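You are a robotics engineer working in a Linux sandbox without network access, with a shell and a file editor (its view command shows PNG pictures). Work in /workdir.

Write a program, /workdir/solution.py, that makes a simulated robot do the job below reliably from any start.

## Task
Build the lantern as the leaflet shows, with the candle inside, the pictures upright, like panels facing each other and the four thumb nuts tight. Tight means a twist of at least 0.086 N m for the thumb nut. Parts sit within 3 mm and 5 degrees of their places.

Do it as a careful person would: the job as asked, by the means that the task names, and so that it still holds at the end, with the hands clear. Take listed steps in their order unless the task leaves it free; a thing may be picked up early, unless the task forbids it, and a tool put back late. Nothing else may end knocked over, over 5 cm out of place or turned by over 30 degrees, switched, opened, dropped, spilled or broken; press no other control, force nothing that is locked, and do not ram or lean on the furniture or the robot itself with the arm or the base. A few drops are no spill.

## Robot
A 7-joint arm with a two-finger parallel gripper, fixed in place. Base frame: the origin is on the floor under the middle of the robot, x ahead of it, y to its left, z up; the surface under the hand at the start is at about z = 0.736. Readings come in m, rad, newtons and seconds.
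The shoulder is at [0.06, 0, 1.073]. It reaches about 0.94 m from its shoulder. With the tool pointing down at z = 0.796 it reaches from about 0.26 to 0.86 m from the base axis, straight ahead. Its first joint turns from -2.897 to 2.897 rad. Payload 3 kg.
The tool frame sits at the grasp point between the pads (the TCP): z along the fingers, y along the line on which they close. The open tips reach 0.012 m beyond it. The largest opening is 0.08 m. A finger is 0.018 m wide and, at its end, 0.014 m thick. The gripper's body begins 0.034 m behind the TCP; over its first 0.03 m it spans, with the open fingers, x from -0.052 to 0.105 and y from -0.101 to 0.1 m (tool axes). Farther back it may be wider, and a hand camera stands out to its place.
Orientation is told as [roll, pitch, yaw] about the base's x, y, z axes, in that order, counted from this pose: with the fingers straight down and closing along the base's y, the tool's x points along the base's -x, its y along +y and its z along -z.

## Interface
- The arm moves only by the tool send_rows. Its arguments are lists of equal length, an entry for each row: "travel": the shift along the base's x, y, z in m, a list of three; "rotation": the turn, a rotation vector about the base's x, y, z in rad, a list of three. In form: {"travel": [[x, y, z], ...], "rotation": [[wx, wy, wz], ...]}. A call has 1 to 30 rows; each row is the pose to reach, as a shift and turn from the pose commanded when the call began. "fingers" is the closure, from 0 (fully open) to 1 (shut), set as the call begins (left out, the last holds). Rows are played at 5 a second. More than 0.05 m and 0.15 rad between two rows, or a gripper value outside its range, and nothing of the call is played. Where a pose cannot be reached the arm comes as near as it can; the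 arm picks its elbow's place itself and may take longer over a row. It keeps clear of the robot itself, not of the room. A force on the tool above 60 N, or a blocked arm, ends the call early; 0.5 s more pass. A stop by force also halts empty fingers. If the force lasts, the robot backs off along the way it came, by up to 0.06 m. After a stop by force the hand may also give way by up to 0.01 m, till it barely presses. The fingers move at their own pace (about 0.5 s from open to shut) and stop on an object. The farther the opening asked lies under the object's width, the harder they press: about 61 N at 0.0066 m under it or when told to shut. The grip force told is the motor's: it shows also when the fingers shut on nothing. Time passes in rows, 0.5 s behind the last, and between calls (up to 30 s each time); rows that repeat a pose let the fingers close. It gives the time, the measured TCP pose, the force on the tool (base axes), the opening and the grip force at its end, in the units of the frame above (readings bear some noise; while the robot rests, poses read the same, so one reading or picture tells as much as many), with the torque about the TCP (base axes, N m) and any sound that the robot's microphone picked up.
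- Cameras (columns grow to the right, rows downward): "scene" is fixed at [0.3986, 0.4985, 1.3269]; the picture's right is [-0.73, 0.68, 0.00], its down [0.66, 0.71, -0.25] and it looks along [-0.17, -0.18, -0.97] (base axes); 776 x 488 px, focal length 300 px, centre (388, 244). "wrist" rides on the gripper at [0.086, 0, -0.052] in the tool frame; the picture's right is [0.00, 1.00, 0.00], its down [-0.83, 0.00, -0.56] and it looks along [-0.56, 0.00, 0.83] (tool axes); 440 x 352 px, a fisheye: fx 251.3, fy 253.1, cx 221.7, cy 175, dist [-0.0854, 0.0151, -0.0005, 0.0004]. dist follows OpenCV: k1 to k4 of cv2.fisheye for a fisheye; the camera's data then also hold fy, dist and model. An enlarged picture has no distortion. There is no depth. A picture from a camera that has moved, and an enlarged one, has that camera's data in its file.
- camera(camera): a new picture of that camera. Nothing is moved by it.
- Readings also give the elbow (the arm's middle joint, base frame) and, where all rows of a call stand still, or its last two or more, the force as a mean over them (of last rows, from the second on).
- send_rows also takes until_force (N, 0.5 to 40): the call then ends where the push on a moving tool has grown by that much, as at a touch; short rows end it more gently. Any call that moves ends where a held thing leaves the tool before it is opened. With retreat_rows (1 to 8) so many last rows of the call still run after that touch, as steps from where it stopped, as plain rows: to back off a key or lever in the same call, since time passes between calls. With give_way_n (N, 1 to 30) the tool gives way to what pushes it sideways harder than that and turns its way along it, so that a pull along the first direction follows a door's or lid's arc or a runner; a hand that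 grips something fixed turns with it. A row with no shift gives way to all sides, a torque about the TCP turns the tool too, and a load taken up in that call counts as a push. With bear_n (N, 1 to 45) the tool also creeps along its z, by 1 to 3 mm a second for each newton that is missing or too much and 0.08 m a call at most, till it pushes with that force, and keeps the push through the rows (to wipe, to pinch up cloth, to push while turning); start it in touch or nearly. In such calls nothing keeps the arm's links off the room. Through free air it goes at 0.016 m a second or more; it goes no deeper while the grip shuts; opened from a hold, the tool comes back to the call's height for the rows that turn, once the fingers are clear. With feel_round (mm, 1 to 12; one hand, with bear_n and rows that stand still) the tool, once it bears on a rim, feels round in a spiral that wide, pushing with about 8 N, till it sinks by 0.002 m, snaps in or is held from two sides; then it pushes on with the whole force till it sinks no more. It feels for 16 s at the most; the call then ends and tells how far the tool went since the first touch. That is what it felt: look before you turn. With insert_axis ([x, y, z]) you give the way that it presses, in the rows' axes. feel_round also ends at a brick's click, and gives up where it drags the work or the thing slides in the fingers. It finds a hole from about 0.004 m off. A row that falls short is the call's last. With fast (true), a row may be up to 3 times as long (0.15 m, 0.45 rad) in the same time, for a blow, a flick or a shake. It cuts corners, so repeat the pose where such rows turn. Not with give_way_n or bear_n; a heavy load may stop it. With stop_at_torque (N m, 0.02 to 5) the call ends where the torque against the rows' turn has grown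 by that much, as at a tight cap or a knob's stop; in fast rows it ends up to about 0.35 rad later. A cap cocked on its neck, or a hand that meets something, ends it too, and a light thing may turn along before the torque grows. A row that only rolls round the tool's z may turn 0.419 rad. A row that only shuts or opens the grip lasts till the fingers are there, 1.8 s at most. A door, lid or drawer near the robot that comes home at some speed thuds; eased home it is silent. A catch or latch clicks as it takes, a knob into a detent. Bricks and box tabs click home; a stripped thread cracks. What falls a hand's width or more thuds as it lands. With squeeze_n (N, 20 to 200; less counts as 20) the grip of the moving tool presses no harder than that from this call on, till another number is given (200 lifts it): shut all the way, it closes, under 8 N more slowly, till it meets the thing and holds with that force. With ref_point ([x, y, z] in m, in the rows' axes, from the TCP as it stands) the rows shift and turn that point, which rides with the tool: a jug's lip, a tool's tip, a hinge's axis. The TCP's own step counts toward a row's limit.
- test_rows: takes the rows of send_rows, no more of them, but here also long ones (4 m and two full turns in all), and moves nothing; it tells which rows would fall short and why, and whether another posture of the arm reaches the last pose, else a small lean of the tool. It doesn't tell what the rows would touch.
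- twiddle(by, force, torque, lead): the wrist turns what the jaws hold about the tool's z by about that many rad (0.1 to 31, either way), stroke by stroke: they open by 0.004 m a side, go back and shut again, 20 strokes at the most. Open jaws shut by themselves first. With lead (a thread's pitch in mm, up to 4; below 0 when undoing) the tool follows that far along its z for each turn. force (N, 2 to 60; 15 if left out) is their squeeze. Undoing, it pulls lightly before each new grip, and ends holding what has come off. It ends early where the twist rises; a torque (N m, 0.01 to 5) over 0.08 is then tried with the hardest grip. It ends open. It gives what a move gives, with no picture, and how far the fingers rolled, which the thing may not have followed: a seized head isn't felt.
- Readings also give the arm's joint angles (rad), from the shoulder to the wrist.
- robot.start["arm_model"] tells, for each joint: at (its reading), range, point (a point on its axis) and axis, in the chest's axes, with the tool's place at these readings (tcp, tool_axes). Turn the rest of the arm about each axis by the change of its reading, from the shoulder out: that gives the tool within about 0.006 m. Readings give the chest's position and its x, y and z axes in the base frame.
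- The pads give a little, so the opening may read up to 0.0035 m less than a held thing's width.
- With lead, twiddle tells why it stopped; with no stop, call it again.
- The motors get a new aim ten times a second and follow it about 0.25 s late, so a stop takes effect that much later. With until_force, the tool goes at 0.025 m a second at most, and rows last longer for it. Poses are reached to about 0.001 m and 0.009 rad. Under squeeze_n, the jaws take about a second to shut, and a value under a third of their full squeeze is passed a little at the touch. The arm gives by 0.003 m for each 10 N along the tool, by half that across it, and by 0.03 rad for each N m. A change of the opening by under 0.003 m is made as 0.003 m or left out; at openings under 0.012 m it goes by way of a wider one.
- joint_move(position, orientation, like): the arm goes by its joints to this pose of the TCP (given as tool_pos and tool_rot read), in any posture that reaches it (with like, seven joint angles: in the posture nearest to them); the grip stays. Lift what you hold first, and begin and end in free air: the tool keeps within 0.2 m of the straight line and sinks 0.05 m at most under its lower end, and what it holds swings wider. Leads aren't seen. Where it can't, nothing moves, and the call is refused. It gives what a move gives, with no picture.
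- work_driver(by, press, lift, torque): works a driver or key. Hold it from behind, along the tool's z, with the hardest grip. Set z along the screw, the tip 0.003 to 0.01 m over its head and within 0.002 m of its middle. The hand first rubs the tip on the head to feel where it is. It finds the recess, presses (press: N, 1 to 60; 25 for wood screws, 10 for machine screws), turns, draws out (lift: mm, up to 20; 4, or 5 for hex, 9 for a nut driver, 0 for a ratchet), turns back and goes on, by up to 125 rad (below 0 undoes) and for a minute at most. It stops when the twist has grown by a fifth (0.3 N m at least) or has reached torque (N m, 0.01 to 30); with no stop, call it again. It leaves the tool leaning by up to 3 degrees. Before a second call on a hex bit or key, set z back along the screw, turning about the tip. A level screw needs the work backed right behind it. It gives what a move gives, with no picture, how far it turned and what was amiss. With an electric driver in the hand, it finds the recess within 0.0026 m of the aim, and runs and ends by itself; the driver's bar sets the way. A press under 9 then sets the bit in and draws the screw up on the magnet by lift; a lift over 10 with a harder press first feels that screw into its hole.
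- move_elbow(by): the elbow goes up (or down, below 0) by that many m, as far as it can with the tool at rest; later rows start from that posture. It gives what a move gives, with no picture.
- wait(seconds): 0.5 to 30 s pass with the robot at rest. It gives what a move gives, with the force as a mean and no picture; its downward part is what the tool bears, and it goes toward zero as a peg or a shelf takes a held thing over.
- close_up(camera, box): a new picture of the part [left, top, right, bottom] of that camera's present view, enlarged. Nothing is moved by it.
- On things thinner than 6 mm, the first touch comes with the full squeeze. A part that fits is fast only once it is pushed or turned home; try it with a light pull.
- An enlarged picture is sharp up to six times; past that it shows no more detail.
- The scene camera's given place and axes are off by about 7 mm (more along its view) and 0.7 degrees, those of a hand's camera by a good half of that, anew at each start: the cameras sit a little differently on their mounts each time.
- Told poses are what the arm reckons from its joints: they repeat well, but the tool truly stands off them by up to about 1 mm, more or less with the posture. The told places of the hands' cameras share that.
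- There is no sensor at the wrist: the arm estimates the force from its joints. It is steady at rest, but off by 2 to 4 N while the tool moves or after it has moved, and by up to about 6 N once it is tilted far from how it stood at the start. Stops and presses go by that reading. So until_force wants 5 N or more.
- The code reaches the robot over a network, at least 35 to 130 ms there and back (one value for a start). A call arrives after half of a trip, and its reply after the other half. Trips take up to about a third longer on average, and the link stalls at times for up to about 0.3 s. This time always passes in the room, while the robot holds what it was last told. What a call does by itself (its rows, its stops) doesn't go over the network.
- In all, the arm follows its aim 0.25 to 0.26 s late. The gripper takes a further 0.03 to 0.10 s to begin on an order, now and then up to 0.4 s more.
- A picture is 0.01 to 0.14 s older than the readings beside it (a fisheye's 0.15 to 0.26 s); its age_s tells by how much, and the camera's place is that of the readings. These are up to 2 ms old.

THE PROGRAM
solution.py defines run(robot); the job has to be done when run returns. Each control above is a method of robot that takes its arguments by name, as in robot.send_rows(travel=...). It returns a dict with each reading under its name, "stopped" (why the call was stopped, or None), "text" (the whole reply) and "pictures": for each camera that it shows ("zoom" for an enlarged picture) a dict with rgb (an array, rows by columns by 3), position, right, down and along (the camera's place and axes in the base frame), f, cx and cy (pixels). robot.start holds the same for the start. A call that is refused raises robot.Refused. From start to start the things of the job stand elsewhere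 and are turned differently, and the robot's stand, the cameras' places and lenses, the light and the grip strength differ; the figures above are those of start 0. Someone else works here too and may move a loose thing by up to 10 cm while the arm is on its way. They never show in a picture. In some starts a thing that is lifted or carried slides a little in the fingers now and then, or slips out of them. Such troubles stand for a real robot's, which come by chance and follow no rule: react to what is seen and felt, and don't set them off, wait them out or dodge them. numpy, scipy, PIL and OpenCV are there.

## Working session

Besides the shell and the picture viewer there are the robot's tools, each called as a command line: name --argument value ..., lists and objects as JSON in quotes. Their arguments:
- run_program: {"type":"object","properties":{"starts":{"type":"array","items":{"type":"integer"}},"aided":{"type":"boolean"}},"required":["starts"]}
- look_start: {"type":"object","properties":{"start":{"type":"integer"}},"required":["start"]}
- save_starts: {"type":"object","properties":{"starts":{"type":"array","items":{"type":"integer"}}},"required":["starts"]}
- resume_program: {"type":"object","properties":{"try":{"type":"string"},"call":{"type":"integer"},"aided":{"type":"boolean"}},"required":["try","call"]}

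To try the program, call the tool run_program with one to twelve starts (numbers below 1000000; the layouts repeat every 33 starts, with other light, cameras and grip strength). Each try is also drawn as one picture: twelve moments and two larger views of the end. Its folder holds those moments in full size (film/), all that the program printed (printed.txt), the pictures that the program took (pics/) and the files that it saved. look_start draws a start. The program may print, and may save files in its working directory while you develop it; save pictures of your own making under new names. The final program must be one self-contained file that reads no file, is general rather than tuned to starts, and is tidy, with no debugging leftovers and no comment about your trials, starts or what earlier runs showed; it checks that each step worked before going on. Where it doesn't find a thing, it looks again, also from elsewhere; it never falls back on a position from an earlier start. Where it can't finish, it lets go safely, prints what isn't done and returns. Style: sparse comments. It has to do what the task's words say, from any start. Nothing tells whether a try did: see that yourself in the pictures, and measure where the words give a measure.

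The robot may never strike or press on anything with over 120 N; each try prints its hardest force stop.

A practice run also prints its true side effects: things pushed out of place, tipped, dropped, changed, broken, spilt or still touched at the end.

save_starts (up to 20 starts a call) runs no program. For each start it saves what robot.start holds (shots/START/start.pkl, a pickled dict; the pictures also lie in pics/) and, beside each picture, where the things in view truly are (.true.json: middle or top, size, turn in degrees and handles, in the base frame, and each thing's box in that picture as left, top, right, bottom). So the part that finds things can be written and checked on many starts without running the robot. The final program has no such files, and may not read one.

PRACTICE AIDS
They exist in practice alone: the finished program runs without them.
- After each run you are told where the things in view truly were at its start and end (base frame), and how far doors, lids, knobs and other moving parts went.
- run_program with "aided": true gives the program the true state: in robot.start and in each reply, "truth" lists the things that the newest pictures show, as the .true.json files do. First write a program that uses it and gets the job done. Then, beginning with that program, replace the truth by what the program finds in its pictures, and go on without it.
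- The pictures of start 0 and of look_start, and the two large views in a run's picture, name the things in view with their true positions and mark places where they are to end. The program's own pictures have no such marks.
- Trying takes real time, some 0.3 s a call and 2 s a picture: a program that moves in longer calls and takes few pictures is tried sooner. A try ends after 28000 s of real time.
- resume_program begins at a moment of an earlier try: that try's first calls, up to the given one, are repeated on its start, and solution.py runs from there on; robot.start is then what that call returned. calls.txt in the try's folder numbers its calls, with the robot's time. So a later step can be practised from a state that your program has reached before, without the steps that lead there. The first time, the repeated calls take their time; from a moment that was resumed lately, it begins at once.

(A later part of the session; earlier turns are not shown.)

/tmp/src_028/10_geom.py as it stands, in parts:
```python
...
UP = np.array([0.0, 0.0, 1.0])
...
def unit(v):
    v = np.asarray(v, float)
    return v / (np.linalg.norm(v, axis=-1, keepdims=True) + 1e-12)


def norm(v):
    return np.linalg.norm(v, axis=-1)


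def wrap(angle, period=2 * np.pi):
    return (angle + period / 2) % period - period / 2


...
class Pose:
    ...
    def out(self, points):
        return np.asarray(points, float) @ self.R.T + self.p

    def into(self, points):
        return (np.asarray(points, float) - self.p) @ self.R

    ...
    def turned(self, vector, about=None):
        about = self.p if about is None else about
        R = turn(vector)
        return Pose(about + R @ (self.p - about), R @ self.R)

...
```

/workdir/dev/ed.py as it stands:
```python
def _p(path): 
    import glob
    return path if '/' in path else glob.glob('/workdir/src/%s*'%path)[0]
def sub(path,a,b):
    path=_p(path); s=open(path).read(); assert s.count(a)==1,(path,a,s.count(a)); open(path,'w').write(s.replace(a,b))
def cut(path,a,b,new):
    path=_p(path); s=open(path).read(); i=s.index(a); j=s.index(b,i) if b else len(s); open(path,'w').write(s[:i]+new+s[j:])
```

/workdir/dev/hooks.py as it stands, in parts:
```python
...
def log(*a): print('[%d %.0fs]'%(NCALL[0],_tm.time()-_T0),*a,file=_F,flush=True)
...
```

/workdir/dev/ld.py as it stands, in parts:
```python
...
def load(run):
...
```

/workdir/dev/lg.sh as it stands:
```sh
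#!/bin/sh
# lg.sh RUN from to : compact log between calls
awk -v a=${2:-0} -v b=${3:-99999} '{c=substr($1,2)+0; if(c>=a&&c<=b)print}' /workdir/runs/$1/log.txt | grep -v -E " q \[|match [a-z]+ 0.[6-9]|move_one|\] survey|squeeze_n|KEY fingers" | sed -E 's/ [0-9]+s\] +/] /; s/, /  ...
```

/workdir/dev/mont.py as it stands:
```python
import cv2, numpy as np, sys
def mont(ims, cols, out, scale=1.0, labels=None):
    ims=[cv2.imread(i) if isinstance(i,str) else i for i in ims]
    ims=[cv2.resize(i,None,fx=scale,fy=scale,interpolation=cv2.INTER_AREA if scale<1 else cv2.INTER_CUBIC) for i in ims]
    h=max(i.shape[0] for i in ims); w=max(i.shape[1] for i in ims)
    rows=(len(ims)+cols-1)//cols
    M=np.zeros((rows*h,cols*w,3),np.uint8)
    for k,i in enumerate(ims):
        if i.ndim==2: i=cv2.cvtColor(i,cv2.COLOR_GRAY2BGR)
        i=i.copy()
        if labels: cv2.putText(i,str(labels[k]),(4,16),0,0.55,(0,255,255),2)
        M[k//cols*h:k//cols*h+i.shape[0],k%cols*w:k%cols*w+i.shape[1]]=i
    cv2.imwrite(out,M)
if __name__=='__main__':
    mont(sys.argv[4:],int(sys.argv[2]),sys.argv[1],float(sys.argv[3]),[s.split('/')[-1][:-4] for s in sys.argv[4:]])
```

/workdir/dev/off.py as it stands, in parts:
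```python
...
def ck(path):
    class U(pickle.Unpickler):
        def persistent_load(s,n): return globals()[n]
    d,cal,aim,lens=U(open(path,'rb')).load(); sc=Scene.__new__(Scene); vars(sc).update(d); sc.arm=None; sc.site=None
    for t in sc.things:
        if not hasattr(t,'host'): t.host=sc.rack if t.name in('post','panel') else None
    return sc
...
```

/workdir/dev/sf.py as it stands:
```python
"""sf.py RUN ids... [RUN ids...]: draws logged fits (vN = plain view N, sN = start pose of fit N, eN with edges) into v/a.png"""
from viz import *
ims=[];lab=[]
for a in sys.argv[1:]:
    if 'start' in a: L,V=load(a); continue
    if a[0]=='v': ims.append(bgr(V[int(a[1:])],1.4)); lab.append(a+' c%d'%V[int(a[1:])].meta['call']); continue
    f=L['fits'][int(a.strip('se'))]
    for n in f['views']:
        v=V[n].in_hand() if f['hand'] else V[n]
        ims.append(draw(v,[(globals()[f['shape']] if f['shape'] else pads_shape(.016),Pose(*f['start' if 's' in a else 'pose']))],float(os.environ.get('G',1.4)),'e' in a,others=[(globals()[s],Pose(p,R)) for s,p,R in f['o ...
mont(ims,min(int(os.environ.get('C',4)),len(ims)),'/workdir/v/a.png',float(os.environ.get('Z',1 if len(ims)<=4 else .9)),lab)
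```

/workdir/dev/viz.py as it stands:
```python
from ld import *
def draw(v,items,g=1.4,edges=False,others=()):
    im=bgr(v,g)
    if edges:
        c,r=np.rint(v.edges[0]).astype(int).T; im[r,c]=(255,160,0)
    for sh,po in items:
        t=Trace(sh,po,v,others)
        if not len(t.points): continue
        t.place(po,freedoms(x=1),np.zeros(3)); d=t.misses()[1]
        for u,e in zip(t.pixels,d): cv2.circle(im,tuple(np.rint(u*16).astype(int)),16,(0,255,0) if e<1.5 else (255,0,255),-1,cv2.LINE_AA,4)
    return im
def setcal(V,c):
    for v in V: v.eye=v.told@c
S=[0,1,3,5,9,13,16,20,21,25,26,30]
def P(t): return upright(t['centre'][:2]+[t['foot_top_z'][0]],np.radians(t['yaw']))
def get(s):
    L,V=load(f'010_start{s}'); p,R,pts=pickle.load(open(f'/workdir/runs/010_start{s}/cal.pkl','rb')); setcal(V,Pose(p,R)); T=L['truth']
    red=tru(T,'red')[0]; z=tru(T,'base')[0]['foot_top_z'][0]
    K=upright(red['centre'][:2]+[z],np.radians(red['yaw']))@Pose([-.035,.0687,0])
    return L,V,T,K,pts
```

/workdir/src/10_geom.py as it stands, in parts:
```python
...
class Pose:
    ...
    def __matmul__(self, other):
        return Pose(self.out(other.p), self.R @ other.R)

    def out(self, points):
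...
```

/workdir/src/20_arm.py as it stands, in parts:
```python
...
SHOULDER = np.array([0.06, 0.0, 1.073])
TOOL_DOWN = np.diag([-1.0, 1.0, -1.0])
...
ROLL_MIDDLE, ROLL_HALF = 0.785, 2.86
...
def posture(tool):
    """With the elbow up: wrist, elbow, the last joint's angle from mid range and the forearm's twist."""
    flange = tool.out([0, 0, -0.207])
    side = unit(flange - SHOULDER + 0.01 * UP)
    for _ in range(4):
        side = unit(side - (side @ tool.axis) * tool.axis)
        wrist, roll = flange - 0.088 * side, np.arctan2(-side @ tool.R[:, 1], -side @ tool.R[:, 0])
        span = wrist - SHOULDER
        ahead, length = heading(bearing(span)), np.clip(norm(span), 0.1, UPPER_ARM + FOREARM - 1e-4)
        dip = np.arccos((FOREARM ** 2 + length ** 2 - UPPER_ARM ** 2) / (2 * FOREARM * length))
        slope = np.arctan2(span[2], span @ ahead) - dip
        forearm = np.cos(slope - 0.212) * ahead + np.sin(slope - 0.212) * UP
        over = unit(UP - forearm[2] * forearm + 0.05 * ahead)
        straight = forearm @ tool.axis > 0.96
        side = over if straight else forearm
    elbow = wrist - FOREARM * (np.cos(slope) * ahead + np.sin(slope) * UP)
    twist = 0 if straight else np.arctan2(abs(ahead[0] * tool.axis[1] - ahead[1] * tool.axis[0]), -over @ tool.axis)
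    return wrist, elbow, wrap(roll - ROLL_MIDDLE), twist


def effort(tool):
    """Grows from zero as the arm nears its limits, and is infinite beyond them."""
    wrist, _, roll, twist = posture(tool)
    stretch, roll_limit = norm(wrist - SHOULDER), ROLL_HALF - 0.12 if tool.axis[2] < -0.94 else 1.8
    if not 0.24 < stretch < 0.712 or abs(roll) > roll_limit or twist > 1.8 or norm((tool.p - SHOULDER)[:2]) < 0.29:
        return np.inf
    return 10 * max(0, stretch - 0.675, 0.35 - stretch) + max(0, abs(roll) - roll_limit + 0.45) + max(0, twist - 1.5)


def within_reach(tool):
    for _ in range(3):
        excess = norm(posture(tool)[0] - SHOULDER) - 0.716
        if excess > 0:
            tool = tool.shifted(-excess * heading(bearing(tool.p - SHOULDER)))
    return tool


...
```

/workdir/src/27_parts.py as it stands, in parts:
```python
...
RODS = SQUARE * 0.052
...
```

```bash
cd /workdir && dev/lg.sh 029_start10 345 600 | grep -v -E "match|sight|move_elbow|out of reach|measure_grooves" | cut -c1-120 | head -110; dev/lg.sh 029_start4 80 93
```

```text
[348] ALIGNED tool-axes [0.1 0 0] [1.0 -1.4 -3.0]
[352] LOWER short 2.6 at 3.3 [-0.1 -3.1 0.8]
[354] WIGGLED (0.0015,) [0 0.4 4.2]
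[358] LOWER short 2.9 at 3.0 [1.4 -0.2 1.9]
[360] WIGGLED (0.0025,) [-0.6 0.2 4.7]
[364] LOWER short 2.9 at 2.1 [-1.4 -0.8 4.6]
[366] WIGGLED (0.0035,) [-0.1 0.7 5.9]
[368] LOWER short 0.8 at 1.1 [-2.0 -0.4 7.7]
[372] LOWER short 118.9 at 118.6 [-0.1 -0.7 3.5]
[374] WIGGLED (0.0015,) [-0.2 0.2 8.4]
[378] LOWER short 117.5 at 117.2 [1.2 -0.6 3.4]
[380] WIGGLED (0.0025,) [1.4 -0.2 10.4]
[384] LOWER short 115.5 at 115.5 [-0.5 -2.0 5.9]
[386] WIGGLED (0.0035,) [0.5 -0.3 13.2]
[390] LOWER short 112.8 at 111.6 [0.6 -0.9 -2.0]
[393] fit#77 sense_grip PANEL 0.58 [0.3 0 0.8] [-1.1 0.8 1.0]
[393] fit#79 sense_grip PANEL 0.81 [0 0 -0.1] [2.3 0.1 2.2]
[393] GRIP panel mid [-4.9 0.3 44.8] true-est [-4.8 1.1 4.7]
[395] fit#80 measure_base BASE 0.20 [2.7 1.3 1.6] [0.1 0 -19.2]
[395] TROUBLE install the base is not where it was
[395] recover
[396] look_again panel
[422] find
[422] install
[422] plan panel tilt 0.03/0.19 clear 0.034/0.008
[422] take panel
[424] fit#81 sense_grip PANEL 0.83 [0 0 -0] [1.6 0.3 -2.6]
[424] fit#83 sense_grip PANEL 0.87 [0 0 0] [-1.9 0 -0.5]
[424] GRIP panel mid [-4.9 0.3 44.8] true-est [-4.2 1.4 4.7]
[426] fit#84 measure_base BASE 0.75 [-0.6 0.6 0.8] [-1.1 -0.9 4.7]
[432] ALIGNED tool-axes [-0.1 0.1 -0.3] [4.2 -0.3 0.9]
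[436] LOWER short 4.5 at 5.0 [1.3 -2.7 1.0]
[438] WIGGLED (0.0015,) [-0.8 0.9 2.1]
[442] LOWER short 4.8 at 4.9 [-0.3 -0.9 2.4]
[444] WIGGLED (0.0025,) [-2.0 1.4 2.3]
[448] LOWER short 4.5 at 4.0 [-0.9 -1.3 3.7]
[450] WIGGLED (0.0035,) [-2.3 0.9 3.5]
[454] LOWER short 2.8 at 3.4 [-0.4 -1.0 6.4]
[457] fit#87 sense_grip PANEL 0.81 [0.3 0 0.5] [-1.4 -3.6 0.8]
[457] fit#89 sense_grip PANEL 0.86 [0 0 0] [-0.3 0 -0.4]
[457] GRIP panel mid [-4.7 0.3 45.3] true-est [-6.0 0.7 3.2]
[459] fit#90 measure_base BASE 0.72 [5.0 -0.4 0.3] [-0.9 -0.4 36.2]
[463] ALIGNED tool-axes [-0.3 -0.4 0.2] [-0.2 2.3 -2.9]
[467] LOWER short 3.1 at 3.1 [-2.0 -0.9 2.7]
[469] WIGGLED (0.0015,) [-1.6 -0.2 3.7]
[473] LOWER short 2.7 at 3.0 [1.1 -0.2 2.6]
[475] WIGGLED (0.0025,) [-2.3 -0.3 4.4]
[479] LOWER short 1.9 at 2.5 [0 -0.1 4.4]
[481] WIGGLED (0.0035,) [-2.5 -0.3 5.6]
[483] LOWER short 0.8 at 1.1 [-0.4 -1.5 5.5]
[487] LOWER short 120.2 at 119.0 [3.9 0.2 -1.8]
[489] WIGGLED (0.0015,) [-0.6 0.4 8.7]
[493] LOWER short 117.4 at 117.6 [-2.6 -1.1 3.0]
[495] WIGGLED (0.0025,) [-2.3 -0.5 9.5]
[499] LOWER short 115.5 at 114.4 [1.6 -0.2 -0.1]
[501] WIGGLED (0.0035,) [-2.6 0.3 13.3]
[505] LOWER short 77.6 at 77.6 [3.6 0.1 2.6]
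[508] fit#93 sense_grip PANEL 0.51 [0 0 0.1] [1.1 0 2.2]
[508] fit#95 sense_grip PANEL 0.93 [0 0.1 0] [-0.7 0.1 -3.3]
[508] GRIP panel mid [-12.9 0.3 44.9] true-est [-7.8 1.7 -0.2]
[510] fit#96 measure_base BASE 0.19 [5.7 -2.0 2.6] [-0.1 -0.2 14.7]
[510] TROUBLE install the base is not where it was
[510] recover
[511] look_again panel
[537] find
[537] install
[537] plan panel tilt 0.20/0.36 clear 0.034/0.004
[537] take panel
[539] fit#97 sense_grip PANEL 0.78 [0.2 0 0.1] [2.5 0.5 0.7]
[539] fit#99 sense_grip PANEL 0.95 [0 0.1 0] [0.7 0 -3.8]
[539] GRIP panel mid [-18.8 0.3 41.2] true-est [-2.0 1.0 2.7]
[541] fit#100 measure_base BASE 0.70 [-0.6 0 0.9] [-0.4 -0.5 1.1]
[543] put_away
[546] ALIGNED tool-axes [-0.3 -0.3 -0] [3.1 -1.2 0]
[548] LOWER short 0 at 0.1 [1.9 -0.9 1.9]
[552] LOWER short 4.0 at 4.6 [1.0 0.2 1.4]
[554] WIGGLED (0.0015,) [-11.8 0 23.5]
[558] LOWER short 4.2 at 4.3 [1.2 0.9 3.0]
[560] WIGGLED (0.0025,) [-12.1 -0.2 23.3]
[564] LOWER short 3.8 at 4.3 [0.9 -0.6 4.1]
[566] WIGGLED (0.0035,) [-11.8 0.3 23.3]
[570] LOWER short 3.8 at 4.3 [2.4 -0.4 7.4]
[572] TROUBLE install a panel does not go in
[572] recover
[573] look_again
[599] install
[599] plan panel tilt 0.00/0.00 clear 0.022/0.022
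[599] take panel
[80] plan nut None
[80] plan nut tilt 0.57/0.57 clear 0.014/0.014
[80] take nut
[84] fit#15 take NUT 0.81 [0.4 0.2 0] [0 0 -5.3]
[88] LOWER short 0.2 at 0.3 [1.0 0.8 1.7]
[92] fit#16 sense_grip NUT 0.21 [1.9 -1.1 1.9] [0 0 0]
[92] fit#18 sense_grip NUT 0.29 [-0.1 0 0.1] [0 0 0]
[92] TROUBLE sense_grip the nut slipped
[92] recover
[93] look_again nut
```

```bash
cd /workdir && for s in 2 4 6 7 8 10 11 12 14 15 17 21; do echo "== $s: $(grep -c WIGGLED runs/029_start$s/log.txt) wiggles"; grep -E "GRIP" runs/029_start$s/log.txt | python3 -c "
import sys,re
for l in sys.stdin:
    m=re.findall(r'\[([-0-9., ]+)\]',l); e=eval('['+m[-1]+']')
    if max(map(abs,e))>2.0: print('  ',l.strip().replace('     ',' '))"; done | head -70
```

```text
== 2: 1 wiggles
== 4: 0 wiggles
== 6: 5 wiggles
== 7: 1 wiggles
== 8: 1 wiggles
== 10: 19 wiggles
   [334 743s] GRIP panel mid [6.0, 0.4, 47.6] true-est [-5.2, 1.4, 3.2]
   [393 901s] GRIP panel mid [-4.9, 0.3, 44.8] true-est [-4.8, 1.1, 4.7]
   [424 973s] GRIP panel mid [-4.9, 0.3, 44.8] true-est [-4.2, 1.4, 4.7]
   [457 1054s] GRIP panel mid [-4.7, 0.3, 45.3] true-est [-6.0, 0.7, 3.2]
   [508 1196s] GRIP panel mid [-12.9, 0.3, 44.9] true-est [-7.8, 1.7, -0.2]
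   [539 1265s] GRIP panel mid [-18.8, 0.3, 41.2] true-est [-2.0, 1.0, 2.7]
   [640 1421s] GRIP roof mid [0.3, 0.2, 13.1] true-est [-2.1, -0.6, 0.6]
   [744 1827s] GRIP nut mid [2.5, -1.6, 5.4] true-est [-2.3, 0.1, 1.4]
   [954 2588s] GRIP nut mid [0.0, 0.3, 2.8] true-est [-2.2, -1.3, 0.7]
== 11: 2 wiggles
== 12: 2 wiggles
== 14: 1 wiggles
== 15: 0 wiggles
== 17: 0 wiggles
== 21: 0 wiggles
```

```bash
cd /workdir && dev/lg.sh 029_start10 318 346 | cut -c1-120; grep -E "^\[334" runs/029_start10/log.txt; grep -c GRIP runs/029_start*/log.txt | tr '\n' ' '; echo; grep GRIP runs/029_start10/log.txt | sed -E 's/ [0-9]+s\] +GRIP/]/' | tr -d , | awk '{printf "%s%s",$0,(NR%2?" | ":"\n")}'; cd dev; timeout 200 python3 sf.py 029_start4 15 s16 16 18 029_start10 s71 71 73 79
```

```text
[318] LOWER short -0.1 at 0.2 [0.9 -1.2 -0.5]
[321] fit#69 install PANEL 0.90 [-1.3 -0.9 -0] [0 0 -0.6]
[321] install
[321] plan panel tilt 0.03/0.00 clear 0.022/0.022
[321] take panel
[326] fit#70 take PANEL 0.73 [-0.2 0.2 0] [6.3 -0.2 -3.8]
[330] LOWER short 0.4 at 0.5 [0.5 -0.9 -0.4]
[334] fit#71 sense_grip PANEL 0.70 [0.2 0.4 -0.8] [-1.2 -1.4 0.9]
[334] fit#73 sense_grip PANEL 0.86 [0 0 -0] [1.3 0.1 2.9]
[334] GRIP panel mid [6.0 0.4 47.6] true-est [-5.2 1.4 3.2]
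[336] fit#74 measure_base BASE 0.72 [-1.5 0.1 -0.3] [-0.5 -0.2 -3.0]
[337] fit#75 measure_grooves POST 0.93 [0.1 0.3 -0] [0 0 -7.5]
[338] fit#76 measure_grooves POST 0.86 [-0.3 0.3 -0] [0 0 11.5]
[334 743s]   fit#71 sense_grip PANEL 0.70 [0.2, 0.4, -0.8] [-1.2, -1.4, 0.9]
[334 743s]   fit#72 sense_grip PANEL 0.87 [4.2, 0.2, -3.1] [0.0, 23.7, 0.0]
[334 743s]   fit#73 sense_grip PANEL 0.86 [0.0, -0.0, -0.0] [1.3, 0.1, 2.9]
[334 743s]     GRIP panel mid [6.0, 0.4, 47.6] true-est [-5.2, 1.4, 3.2]
runs/029_start10/log.txt:34 runs/029_start11/log.txt:28 runs/029_start12/log.txt:20 runs/029_start14/log.txt:29 runs/029_start15/log.txt:30 runs/029_start17/log.txt:30 runs/029_start2/log.txt:23 runs/029_start21/log.txt:17 runs/029_start4/log.txt:30 runs/029_start6/log.txt:32 runs/029_start7/log.txt:23 runs/029_start8/log.txt:20 
[53] candle mid [0.3 0.2 5.7] true-est [-0.3 0.7 1.2] | [55] candle mid [0.4 0.3 5.7] true-est [-0.6 1.1 1.5]
[74] base mid [0.3 59.4 81.1] true-est [-0.6 -1.7 0.8] | [76] base mid [-5.0 48.7 88.5] true-est [-0.6 -1.1 0.9]
[97] candle mid [0.4 0.3 5.2] true-est [-1.3 -0.3 1.6] | [121] post mid [1.1 0.3 53.5] true-est [-1.4 0.8 0.8]
[149] post mid [0.5 0.3 54.1] true-est [-1.5 0.6 0.3] | [187] post mid [1.1 0.6 53.6] true-est [-1.0 0.0 0.3]
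[215] post mid [1.8 0.2 53.6] true-est [-0.1 1.3 0.5] | [246] panel mid [0.1 0.3 50.3] true-est [-1.4 0.3 0.2]
[273] panel mid [-0.2 0.3 50.7] true-est [-1.5 0.5 0.0] | [302] panel mid [0.5 0.6 50.5] true-est [-1.7 -1.6 0.7]
[334] panel mid [6.0 0.4 47.6] true-est [-5.2 1.4 3.2] | [393] panel mid [-4.9 0.3 44.8] true-est [-4.8 1.1 4.7]
[424] panel mid [-4.9 0.3 44.8] true-est [-4.2 1.4 4.7] | [457] panel mid [-4.7 0.3 45.3] true-est [-6.0 0.7 3.2]
[508] panel mid [-12.9 0.3 44.9] true-est [-7.8 1.7 -0.2] | [539] panel mid [-18.8 0.3 41.2] true-est [-2.0 1.0 2.7]
[612] panel mid [0.3 0.5 50.4] true-est [-0.9 -1.2 0.8] | [640] roof mid [0.3 0.2 13.1] true-est [-2.1 -0.6 0.6]
[676] nut mid [1.5 0.3 6.3] true-est [-1.1 -0.7 0.2] | [699] nut mid [-0.5 0.3 3.3] true-est [-1.8 -0.4 1.3]
[742] nut mid [2.5 -1.6 5.4] true-est [-2.0 0.5 2.0] | [744] nut mid [2.5 -1.6 5.4] true-est [-2.3 0.1 1.4]
[762] nut mid [1.5 0.3 6.2] true-est [-0.9 0.2 0.6] | [782] nut mid [0.5 0.3 2.6] true-est [-2.0 -0.0 1.6]
[824] nut mid [1.5 0.6 5.7] true-est [-1.9 -0.4 1.1] | [826] nut mid [1.3 0.3 6.3] true-est [-1.7 -0.0 0.6]
[844] nut mid [1.3 0.2 6.4] true-est [-0.6 1.2 0.6] | [864] nut mid [0.3 0.3 2.4] true-est [-2.0 -0.7 0.6]
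[906] nut mid [1.9 0.2 7.0] true-est [-1.6 -0.2 1.4] | [908] nut mid [1.6 0.2 7.2] true-est [-1.8 -0.0 1.3]
[930] nut mid [0.0 0.3 7.9] true-est [-1.2 0.4 -0.0] | [954] nut mid [0.0 0.3 2.8] true-est [-2.2 -1.3 0.7]
```

View /workdir/v/a.png

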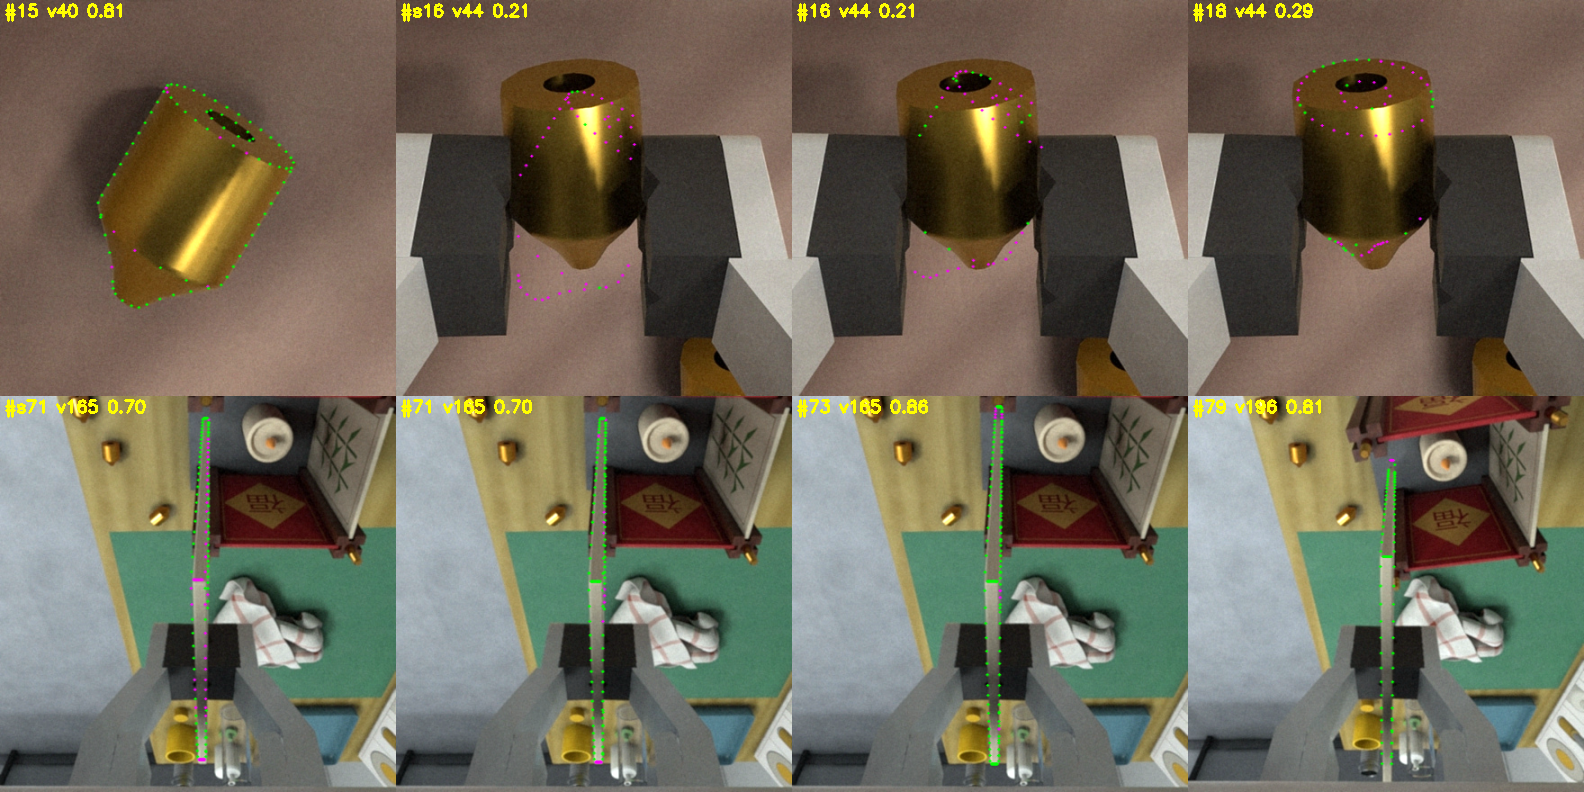

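```bash
cd /workdir && cat > dev/slides.py <<'EOF'
import sys,re,glob,numpy as np
nom=dict(post=54.5,panel=51,roof=13.5,candle=6)
for f in sorted(glob.glob('/workdir/runs/%s_start*/log.txt'%sys.argv[1])):
    rows=[]
    for l in open(f):
        if 'GRIP' in l:
            m=re.findall(r'\[([-0-9., ]+)\]',l); rows.append((int(l[1:].split()[0]),l.split()[3],np.array(eval(m[-2])),np.array(eval(m[-1]))))
    if not rows: continue
    b=np.median([r[3] for r in rows],0)
    print(f.split('/')[-2],'bias',b.round(1),[(c,n,(m+e-b-[0,0,nom[n]]).round(1).tolist()) for c,n,m,e in rows if n in nom and np.abs(m+e-b-[0,0,nom[n]]).max()>2.2][:5], 'ERR',[(c,n,(e-b).round(1).tolist()) for c,n,m,e in rows if np.abs(e-b).max()>2.2][:3])
EOF
python3 dev/slides.py 029; for s in 2 6 7 8 11 12 14; do grep -B2 -A1 WIGGLED runs/029_start$s/log.txt | sed -E 's/ [0-9]+s\] +/] /' | tr -d , | cut -c1-70 | tr '\n' ';'; echo; done; grep -h "until_force" runs/029_start10/log.txt | head -3; sed -n 349,353p runs/029_start10/calls.txt | cut -c1-200
```

```text
029_start10 bias [-1.6  0.2  0.8] [(215, 'post', [3.4, 1.4, -1.2]), (334, 'panel', [2.4, 1.6, -1.0]), (393, 'panel', [-8.0, 1.2, -2.3]), (424, 'panel', [-7.5, 1.5, -2.3]), (457, 'panel', [-9.0, 0.8, -3.3])] ERR [(334, 'panel', [-3.6, 1.2, 2.4]), (393, 'panel', [-3.2, 1.0, 3.9]), (424, 'panel', [-2.6, 1.2, 3.9])]
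029_start11 bias [-0.2 -0.   0.3] [] ERR []
029_start12 bias [ 0.2  0.2 -0.6] [] ERR []
029_start14 bias [ 0.2  0.  -0.3] [] ERR []
029_start15 bias [-0.3  0.1  0.8] [] ERR []
029_start17 bias [ 0.6  0.1 -0.4] [] ERR []
029_start2 bias [-0.3  0.1 -0.2] [] ERR []
029_start21 bias [-0.2  0.  -0.1] [] ERR []
[179] LOWER short 0.1 at 0.2 [2.0 -0.6 0.7];[183] LOWER short 1.5 at 1.5 [1.6 1.2 -0.2];[185] WIGGLED (0.0015) [0.3 -0.2 16.6];[187] LOWER short 0.0 at -0.4 [2.4 -0.4 0.5];
[242] LOWER short 0.1 at -0.0 [0.1 0.3 0.4];[246] LOWER short 1.4 at 1.4 [-1.5 0.4 3.3];[248] WIGGLED (0.0015) [0.3 0.5 14.9];[252] LOWER short 1.0 at 1.3 [-0.6 -0.7 2.8];[254] WIGGLED (0.0025) [0.2 0.5 14.9];[258] LOWER short 1.0 at 1.3 [-0.9 -1.5 5.3];[262] LOWER short 130.0 at 127.2 [-3.3 -0.5 -1.7];[264] WIGGLED (0.0015) [-0.3 1.1 19.1];[266] LOWER short 0.1 at 0.2 [-0.7 0.9 0.5];--;[367] LOWER short 0.5 at 0.1 [-0.7 -0.5 -1.2];[371] LOWER short 1.4 at 1.6 [-1.3 0.2 1.0];[373] WIGGLED (0.0015) [0.1 -0.2 16.5];[375] LOWER short -0.0 at -0.3 [-1.1 0.5 -0.5];--;[641] ALIGNED tool-axes [0.0 0.0 -0.1] [0.3 1.9 0.6];[645] LOWER short 1.1 at 1.3 [-1.2 -0.1 -0.9];[647] WIGGLED (0.0015) [0.1 0.2 7.0];[649] LOWER short 0.0 at 0.2 [-2.4 -0.3 -1.4];
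[312] ALIGNED tool-axes [0.5 -0.1 1.0] [0.6 2.1 0.5];[316] LOWER short 1.0 at 1.2 [0.3 0.2 1.3];[318] WIGGLED (0.0015) [-0.2 0.0 6.7];[320] LOWER short 0.0 at 0.5 [-2.5 -1.7 -1.1];
[134] LOWER short -0.3 at -0.3 [-0.5 1.5 1.2];[138] LOWER short 1.5 at 2.2 [-0.8 1.2 0.6];[140] WIGGLED (0.0015) [-0.2 0.4 15.3];[142] LOWER short -0.0 at -0.2 [1.1 -0.1 0.4];
[162] LOWER short 0.3 at 0.2 [-0.8 0.3 0.6];[166] LOWER short 1.2 at 1.4 [-0.4 -1.2 0.1];[168] WIGGLED (0.0015) [0.0 -0.1 15.9];[170] LOWER short -0.1 at 0.2 [-1.1 -0.3 -0.6];--;[194] LOWER short 0.4 at 0.5 [-1.1 -2.1 -0.5];[198] LOWER short 1.1 at 1.6 [-0.1 -1.1 1.7];[200] WIGGLED (0.0015) [-0.4 -0.2 16.2];[202] LOWER short 0.0 at 0.1 [-0.2 -3.0 0.3];
[173] LOWER short 0.1 at -0.3 [0.5 0.2 0.0];[177] LOWER short 2.0 at 1.7 [0.0 0.2 -0.3];[179] WIGGLED (0.0015) [-0.1 -0.7 14.7];[183] LOWER short 2.0 at 1.4 [0.3 0.2 1.6];[185] WIGGLED (0.0025) [0.0 -0.7 17.6];[187] LOWER short 0.0 at -0.4 [0.9 0.4 -1.0];
[215] LOWER short 0.3 at 0.2 [-0.6 -0.8 -1.9];[219] LOWER short 1.5 at 1.5 [-0.8 0.7 -1.8];[221] WIGGLED (0.0015) [0.3 0.2 16.9];[223] LOWER short -0.1 at 0.2 [0.0 -0.3 -1.8];
349 533.5 s send_rows
350 533.6 s close_up
351 534.9 s send_rows
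352 535.0 s close_up
353 540.4 s send_rowsTraceback (most recent call last):
  File "/workdir/dev/slides.py", line 7, in <module>
    m=re.findall(r'\[([-0-9., ]+)\]',l); rows.append((int(l[1:].split()[0]),l.split()[3],np.array(eval(m[-2])),np.array(eval(m[-1]))))
                                                      ~~~^^^^^^^^^^^^^^^^^^
ValueError: invalid literal for int() with base 10: 'if'
```

```bash
cd /workdir && sed -i "s/if 'GRIP' in l:/if ' GRIP ' in l:/" dev/slides.py && python3 dev/slides.py 029 | tail -4; grep -h "squeeze_n" runs/029_start*/log.txt | grep -o "w 0.0[0-9]*" | cut -c1-7 | sort | uniq -c | tr '\n' ' '; cat dev/off.py dev/t11.py; dev/lg.sh 029_start8 40 100 | grep -v -E "sight|fit|LOWER|GRIP" | cut -c1-100
```

```text
029_start4 bias [-0.3  0.2  0.6] [] ERR []
029_start6 bias [-0.1  0.3 -0.1] [] ERR []
029_start7 bias [-0.6  0.6  1. ] [] ERR []
029_start8 bias [ 0.4 -0.1  0.2] [] ERR []
      4 w 0.002      45 w 0.003       1 w 0.005       8 w 0.006      74 w 0.016      28 w 0.017       8 w 0.019      28 w 0.02      12 w 0.020       1 w 0.021       6 w 0.022       8 w 0.023       3 w 0.024      17 w 0.037       1 w 0.038 from viz import *
SHAPES={k:v for k,v in list(globals().items()) if isinstance(v,Shape)}
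def _nm(s): return next((k for k,v in SHAPES.items() if v is s),None)
def ck(path):
    class U(pickle.Unpickler):
        def persistent_load(s,n): return globals()[n]
    d,cal,aim,lens=U(open(path,'rb')).load(); sc=Scene.__new__(Scene); vars(sc).update(d); sc.arm=None; sc.site=None
    for t in sc.things:
        if not hasattr(t,'host'): t.host=sc.rack if t.name in('post','panel') else None
    return sc
def dump(sc,path):
    d=dict(vars(sc)); d.pop('arm'); d.pop('views',0)
    class P(pickle.Pickler):
        def persistent_id(s,o): return _nm(o) if isinstance(o,Shape) else o.__name__ if any(o is c for c in (Thing,Pose,Chart)) else None
    with open(path,'wb') as f: P(f).dump((d,None,None,None))
def plot(sc,extra=()):
    h=sc.room().heights; im=cv2.applyColorMap(np.uint8(np.clip(np.sqrt(h/.28)*255,0,255)),cv2.COLORMAP_VIRIDIS); im[(sc.inland<0)&(h==0)]=0
    c=tuple(int(v) for v in (SHOULDER[:2]-sc.chart.corner)/CELL)
    for r in (.38,.78): cv2.circle(im,c,int(r/CELL),(255,255,255),1)
    for pts in extra: cv2.polylines(im,[sc.chart.cells(pts)],True,(0,0,255),2)
    return im[::-1][40:-40,40:-40].copy()
if __name__=='__main__':
    for s in S:
        L,V,T,K,pts=get(s); setcal(V,Pose())
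        class A:
            tool=Pose()
            def shut(s,n):pass
            def look(s,*a): return V[-1]
        Scene.find_rack=lambda s:(K,V[3:5]); Scene.survey=lambda s:V[5:-1]
        sc=Scene(A()); dump(sc,f'/workdir/scenes/{s}.pkl'); print(s,len(sc.nuts))
"""dry run of the planner on saved scenes"""
from off import *
def dry(sc):
    out=[]
    class A:
        aim=tool_pose(sc.middle+UP*.35,bearing(sc.middle)); opening=.03
        def glide(s,*g,**k):
            s.top=max(p.p[2] for p in g); s.short=max(norm(within_reach(p).p-p.p) for p in g); s.aim=g[-1]
            if s.short>.003: out.append('SHORT%.0f'%(s.short*1e3))
        def raise_elbow(s):pass
    a=A(); b=Builder(a,sc); h=b.hand
    def clr(t,tool): return sc.room(t).clearance(tool,WIDTH[t.shape]+.012)*1e3
    def take(t,g):
        a.opening=WIDTH[t.shape]+SLACK; h.travel((t.pose@g).raised(.04)); a.aim=t.pose@g; a.opening=WIDTH[t.shape]
        out.append('%s(%.0f°,%.0f'%(t.name[:3] if t.shape is not NUT or t.standing else 'n%d'%sc.nuts.index(t),np.degrees(np.pi-a.aim.tilt),clr(t,a.aim))); h.held,h.grip,t.host=t,g.inv(),None
    def sd(goal):
        t=h.held; h.travel((goal@h.grip.inv()).raised(.02)); tool=goal@h.grip.inv()
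        out.append('>%.0f°,%.0f h%.0f d%.0f %s)'%(np.degrees(np.pi-tool.tilt),clr(t,tool),(a.top-tool.p[2])*1e3,norm(goal.p-t.pose.p)*1e3,'up' if goal.tilt<.5 else 'LIE'))
        t.pose=goal; h.held=None; a.aim=tool.raised(.04)
    h.take=take; h.set_down=sd; h.sense_grip=lambda:0; b.measure_base=lambda *a:0
    im=None; old=sc.base.pose.out(SQUARE*.07)
    try:
        for name,act,args in b.steps():
            if name=='base': act(); im=plot(sc,[old])
            elif act==b.make_room: act(*args); out.append('|')
            else:
                if act==b.screw_on: args=sc.nuts,[upright(args[0]+UP*(ROOF_TOP+THREAD),y) for y in TURNS]
                s=sc.base.pose.inv()@h.take_one([t for t in args[0] if t.host is not sc.base],[sc.base.pose@q for q in args[1]],GATES[args[0][0].shape][0]+.016); t=h.held; tool=sc.base.pose@s@h.grip.inv(); h.travel(tool.raised(GATES[t.shape][0]+.014))
                out.append('>%.0f°,%.0f)'%(np.degrees(np.pi-tool.tilt),clr(t,tool))); t.pose,t.host=sc.base.pose@s,sc.base; h.held=None; a.aim=tool.raised(.04)
    except Trouble as e: out.append('TROUBLE %s'%e)
    import re
    return re.sub(r'(pos|pan|roo|nut)\([026]°,(4|8|14|22|34)>[06]°,(8|14|22|34)\) ?','',' '.join(out).replace(' >','>')),im if im is not None else plot(sc)
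if __name__=='__main__':
    ims=[]; names=sys.argv[1:] or S
    for s in names:
        t=time.time(); o,im=dry(ck(f'/workdir/scenes/{s}.pkl')); print(s,round(time.time()-t),o); ims.append(im)
    mont(ims,4,'/workdir/v/a.png',.8,names)
[40] find
[40] find
[40] find
[40] find
[40] scene z 0.7316 nuts 4 cal [1.2 1.2 5.5] [-1.1 2.9 1.3]
[40] errors [0 0.7 0.6 0.7 0.9 1.0 1.1 1.0 0.8 0.7 0.5 0.8 0.7 0.6 1.0 0.6]
[40] build
[40] bring_base
[40] choose_site
[40] make_room
[40] plan nut None
[40] plan nut None
[40] plan nut tilt 0.00/0.00 clear 0.022/0.034
[40] take nut
[51] set_down
[58] plan nut None
[58] plan nut tilt 0.19/0.19 clear 0.008/0.034
[58] take nut
[62] TROUBLE take the nut is not where it was
[62] recover
[63] look_again
[89] match nut 0.13 [1.5 7.7 0]
[89] find
[89] bring_base
[89] choose_site
[89] install
[89] plan candle tilt 0.00/0.00 clear 0.034/0.014
[89] take candle
[92] move_elbow {'by': 0.2} stop:  F [-0.7 1.8 0.8] w 0.0518 
[92] KEY out of reach approached as far as the arm can row 1
```

```bash
cd /workdir && cat > /tmp/e.py <<'EOF'
from ed import *
sub('10','''        return Pose(self.out(other.p), self.R @ other.R)
''','''        R = self.R @ other.R
        return Pose(self.out(other.p), 1.5 * R - 0.5 * R @ R.T @ R)  # keeps long products orthonormal
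''')
sub('20','''    return wrist, elbow, wrap(roll - ROLL_MIDDLE), twist
''','''    hinge = unit(np.cross(flange - wrist, tool.axis))
    return Pose(wrist, np.c_[forearm, hinge, np.cross(forearm, hinge)]), elbow, wrap(roll - ROLL_MIDDLE), twist
''')
sub('20','"""With the elbow up: wrist, elbow,','"""With the elbow up: the wrist\'s frame, the elbow,')
sub('20','stretch, roll_limit = norm(wrist - SHOULDER)','stretch, roll_limit = norm(wrist.p - SHOULDER)')
sub('20','norm(posture(tool)[0] - SHOULDER)','norm(posture(tool)[0].p - SHOULDER)')
EOF
PYTHONPATH=dev python3 /tmp/e.py; cat dev/ld.py dev/viz.py | head -60; cat > dev/t21.py <<'EOF'
from off import *
import re
M=pickle.load(open('/workdir/shots/0/start.pkl','rb'))['arm_model']
J=M['joints'] if 'joints' in M else M
if 0: print(M)
def fk(q):
    T=Pose(); out=[]
    for j,a in zip(J,q):
        p,ax=T.out(j['point']),T.R@np.array(j['axis']); out.append((p,ax)); T=T.turned(ax*(a-j['at']),p)
    return out
for run,ckn,calls in ('029_start2',662,range(664,673)),('029_start12',507,range(508,519)),('029_start21',447,range(448,457)),('029_start14',621,range(622,630)):
    L,V=load(run); sc=ck('/workdir/runs/%s/ck%d.pkl'%(run,ckn))
    for c,t in L['texts']:
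        if c in calls:
            g=lambda k:np.array(eval(re.search(k+r': (\[.*?\])',t).group(1)))
            q=g('joint angles'); F=fk(q); ch=g('chest position'); tool=Pose(g('tool_pos'),Rotation.from_euler('xyz',g('tool_rot')).as_matrix()@TOOL_DOWN)
            W=posture(tool)[0]; m=re.search(r'leant on something: up to (\d+)',t)
            print(run[4:],c,m and m.group(1),'wrist err',np.round((W.into(F[5][0]+ch))*1e3),'ax5',np.round(F[4][1]@W.R,2),'ax6',np.round(F[5][1]@W.R,2),'knob',np.round(W.into(sc.roof.pose.out(UP*.045))*1e3),'corner',np.round(min(W.into(sc.base.pose.out(RODS+UP*.177)),key=lambda p:norm(p-[0,.03,0]))*1e3))
EOF
cd dev; timeout 200 python3 t21.py
```

```text
import sys,glob,pickle,time,os
sys.path.insert(0,'/workdir/dev')
from mont import mont
for _f in sorted(glob.glob('/workdir/src/*.py')): exec(compile(open(_f).read(),_f,'exec'))
np.set_printoptions(suppress=True,linewidth=160,precision=4)
def load(run):
    L=pickle.load(open((run if run.startswith('/') else f'/workdir/runs/{run}')+'/log.pkl','rb'))
    class Lazy:
        def __init__(s): s.c={}
        def __len__(s): return len(L['views'])
        def __getitem__(s,i):
            if isinstance(i,slice): return [s[j] for j in range(len(s))[i]]
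            i=range(len(s))[i]
            if i not in s.c:
                p=dict(L['views'][i])
                if 'jpg' in p: p['rgb']=cv2.imdecode(p['jpg'],1)
                v=View(p,Pose(*L['cal']) if 'cal' in L else Pose()); v.tag=p['tag']; v.opening=p['opening']; v.meta=p; s.c[i]=v
            return s.c[i]
    return L,Lazy()
def tru(T,n): return [x for x in T if n in x['name']]
def bgr(v,g=1.0): return cv2.convertScaleAbs(v.rgb[...,::-1].copy(),alpha=g)
def mm(v): return np.round(np.array(v)*1e3,1).tolist()
from ld import *
def draw(v,items,g=1.4,edges=False,others=()):
    im=bgr(v,g)
    if edges:
        c,r=np.rint(v.edges[0]).astype(int).T; im[r,c]=(255,160,0)
    for sh,po in items:
        t=Trace(sh,po,v,others)
        if not len(t.points): continue
        t.place(po,freedoms(x=1),np.zeros(3)); d=t.misses()[1]
        for u,e in zip(t.pixels,d): cv2.circle(im,tuple(np.rint(u*16).astype(int)),16,(0,255,0) if e<1.5 else (255,0,255),-1,cv2.LINE_AA,4)
    return im
def setcal(V,c):
    for v in V: v.eye=v.told@c
S=[0,1,3,5,9,13,16,20,21,25,26,30]
def P(t): return upright(t['centre'][:2]+[t['foot_top_z'][0]],np.radians(t['yaw']))
def get(s):
    L,V=load(f'010_start{s}'); p,R,pts=pickle.load(open(f'/workdir/runs/010_start{s}/cal.pkl','rb')); setcal(V,Pose(p,R)); T=L['truth']
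    red=tru(T,'red')[0]; z=tru(T,'base')[0]['foot_top_z'][0]
    K=upright(red['centre'][:2]+[z],np.radians(red['yaw']))@Pose([-.035,.0687,0])
    return L,V,T,K,ptsTraceback (most recent call last):
  File "/workdir/dev/t21.py", line 16, in <module>
    q=g('joint angles'); F=fk(q); ch=g('chest position'); tool=Pose(g('tool_pos'),Rotation.from_euler('xyz',g('tool_rot')).as_matrix()@TOOL_DOWN)
                           ~~^^^
  File "/workdir/dev/t21.py", line 9, in fk
    p,ax=T.out(j['point']),T.R@np.array(j['axis']); out.append((p,ax)); T=T.turned(ax*(a-j['at']),p)
               ~^^^^^^^^^
TypeError: string indices must be integers, not 'str'
```

```bash
cd /workdir/dev; python3 -c "
import pickle
M=pickle.load(open('/workdir/shots/0/start.pkl','rb'))['arm_model']; print(str(M)[:500])"
```

```text
{'at': [1.25437, -0.1384, 0.00122, 2.44067, 0.0, 0.8395, 1.25594], 'range': [[-2.86234, 2.86234], [-1.72788, 1.72788], [-2.86234, 2.86234], [0.10472, 3.03687], [-2.86234, 2.86234], [-0.57596, 3.12414], [-3.64774, 2.07694]], 'point': [[0.06, 0.0, 0.0], [0.06, 0.0, 0.0], [0.0464, -0.0414, 0.313], [0.0718, 0.0363, 0.3244], [0.1775, 0.3603, 0.1292], [0.1775, 0.3603, 0.1292], [0.2048, 0.444, 0.0222]], 'axis': [[0.0, 0.0, 1.0], [-0.9504, 0.3111, 0.0], [-0.0429, -0.1311, 0.9904], [-0.9507, 0.31, -0.000
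```

```bash
cd /workdir/dev; sed -i "s/^J=M.*/J=[dict(at=a,point=p,axis=x) for a,p,x in zip(M['at'],M['point'],M['axis'])]/" t21.py; timeout 200 python3 t21.py | sed 's/  */ /g; s/\. / /g'
```

```text
start2 664 None wrist err [ 2 -16 1.] ax5 [0.98 0.18 0.05] ax6 [-0.17 0.98 -0.07] knob [ 83 81 -219.] corner [ 103 9 -225.]
start2 665 None wrist err [ 2 -19 1.] ax5 [0.98 0.18 0.06] ax6 [-0.18 0.98 -0.12] knob [ 25 93 -69.] corner [ 46 21 -70.]
start2 667 None wrist err [ 2 -19 1.] ax5 [0.98 0.18 0.05] ax6 [-0.17 0.98 -0.12] knob [ 20 92 -62.] corner [ 41 20 -63.]
start2 669 None wrist err [ 2 -18 -0.] ax5 [0.98 0.17 0.06] ax6 [-0.17 0.98 -0.13] knob [ 8 96 -49.] corner [ 29 25 -49.]
start2 671 None wrist err [ 2 -19 1.] ax5 [0.98 0.18 0.06] ax6 [-0.17 0.98 -0.12] knob [ 11 94 -49.] corner [ 32 22 -50.]
start12 508 None wrist err [ 1 -7 -1.] ax5 [1 0.06 0 ] ax6 [-0.06 1 -0.03] knob [ 120 -20 -191.] corner [ 108 51 -212.]
start12 509 None wrist err [ 1 1 -0.] ax5 [ 1 -0 -0.] ax6 [0 1 0.] knob [ 18 151 -39.] corner [ 55 86 -33.]
start12 511 None wrist err [ 0 1 -0.] ax5 [ 1 -0.01 -0 ] ax6 [0.01 1 0.01] knob [ 11 147 -34.] corner [ 47 82 -29.]
start12 513 None wrist err [-0 1 1.] ax5 [ 1 -0 0.] ax6 [0 1 0.] knob [ 11 147 -36.] corner [ 47 83 -30.]
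start12 515 None wrist err [ 1 1 -1.] ax5 [ 1 -0 0.] ax6 [0 1 0.01] knob [ -3 147 -21.] corner [ 34 82 -14.]
start12 517 None wrist err [ 0 1 -1.] ax5 [ 1 -0 -0.] ax6 [0 1 0.] knob [ 0 146 -21.] corner [ 37 81 -14.]
start21 448 None wrist err [ 0 13 1.] ax5 [ 0.99 -0.12 0.02] ax6 [0.12 0.99 0.08] knob [ 139 -2 -178.] corner [ 146 72 -189.]
start21 449 None wrist err [ 0 12 1.] ax5 [ 1 -0.07 0 ] ax6 [0.07 0.99 0.12] knob [-31 -73 -65.] corner [-16 -0 -63.]
start21 451 None wrist err [-0 12 1.] ax5 [ 1 -0.07 0 ] ax6 [0.07 0.99 0.12] knob [-35 -75 -59.] corner [-20 -1 -57.]
start21 453 None wrist err [ 1 13 -1.] ax5 [ 1 -0.06 0.01] ax6 [0.06 0.99 0.12] knob [-48 -78 -49.] corner [-33 -5 -46.]
start21 455 None wrist err [ 0 13 1.] ax5 [ 1 -0.07 0 ] ax6 [0.07 0.99 0.12] knob [-42 -76 -50.] corner [-27 -2 -47.]
start14 622 None wrist err [ 1 -14 1.] ax5 [0.99 0.12 0.01] ax6 [-0.11 0.99 -0.1 ] knob [ 190 -66 -133.] corner [ 149 -34 -186.]
start14 623 None wrist err [ 1 -15 1.] ax5 [0.99 0.12 0.1 ] ax6 [-0.1 0.98 -0.14] knob [-54 34 -80.] corner [ 10 1 -58.]
start14 625 None wrist err [ 1 -15 1.] ax5 [0.99 0.11 0.1 ] ax6 [-0.1 0.99 -0.14] knob [-56 34 -78.] corner [ 8 1 -57.]
start14 627 None wrist err [ 1 -14 -0.] ax5 [0.99 0.11 0.1 ] ax6 [-0.1 0.99 -0.13] knob [-55 35 -78.] corner [ 8 1 -57.]
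start14 629 None wrist err [ 1 -13 0.] ax5 [0.99 0.11 0.1 ] ax6 [-0.1 0.99 -0.13] knob [-56 35 -78.] corner [ 8 2 -57.]
```

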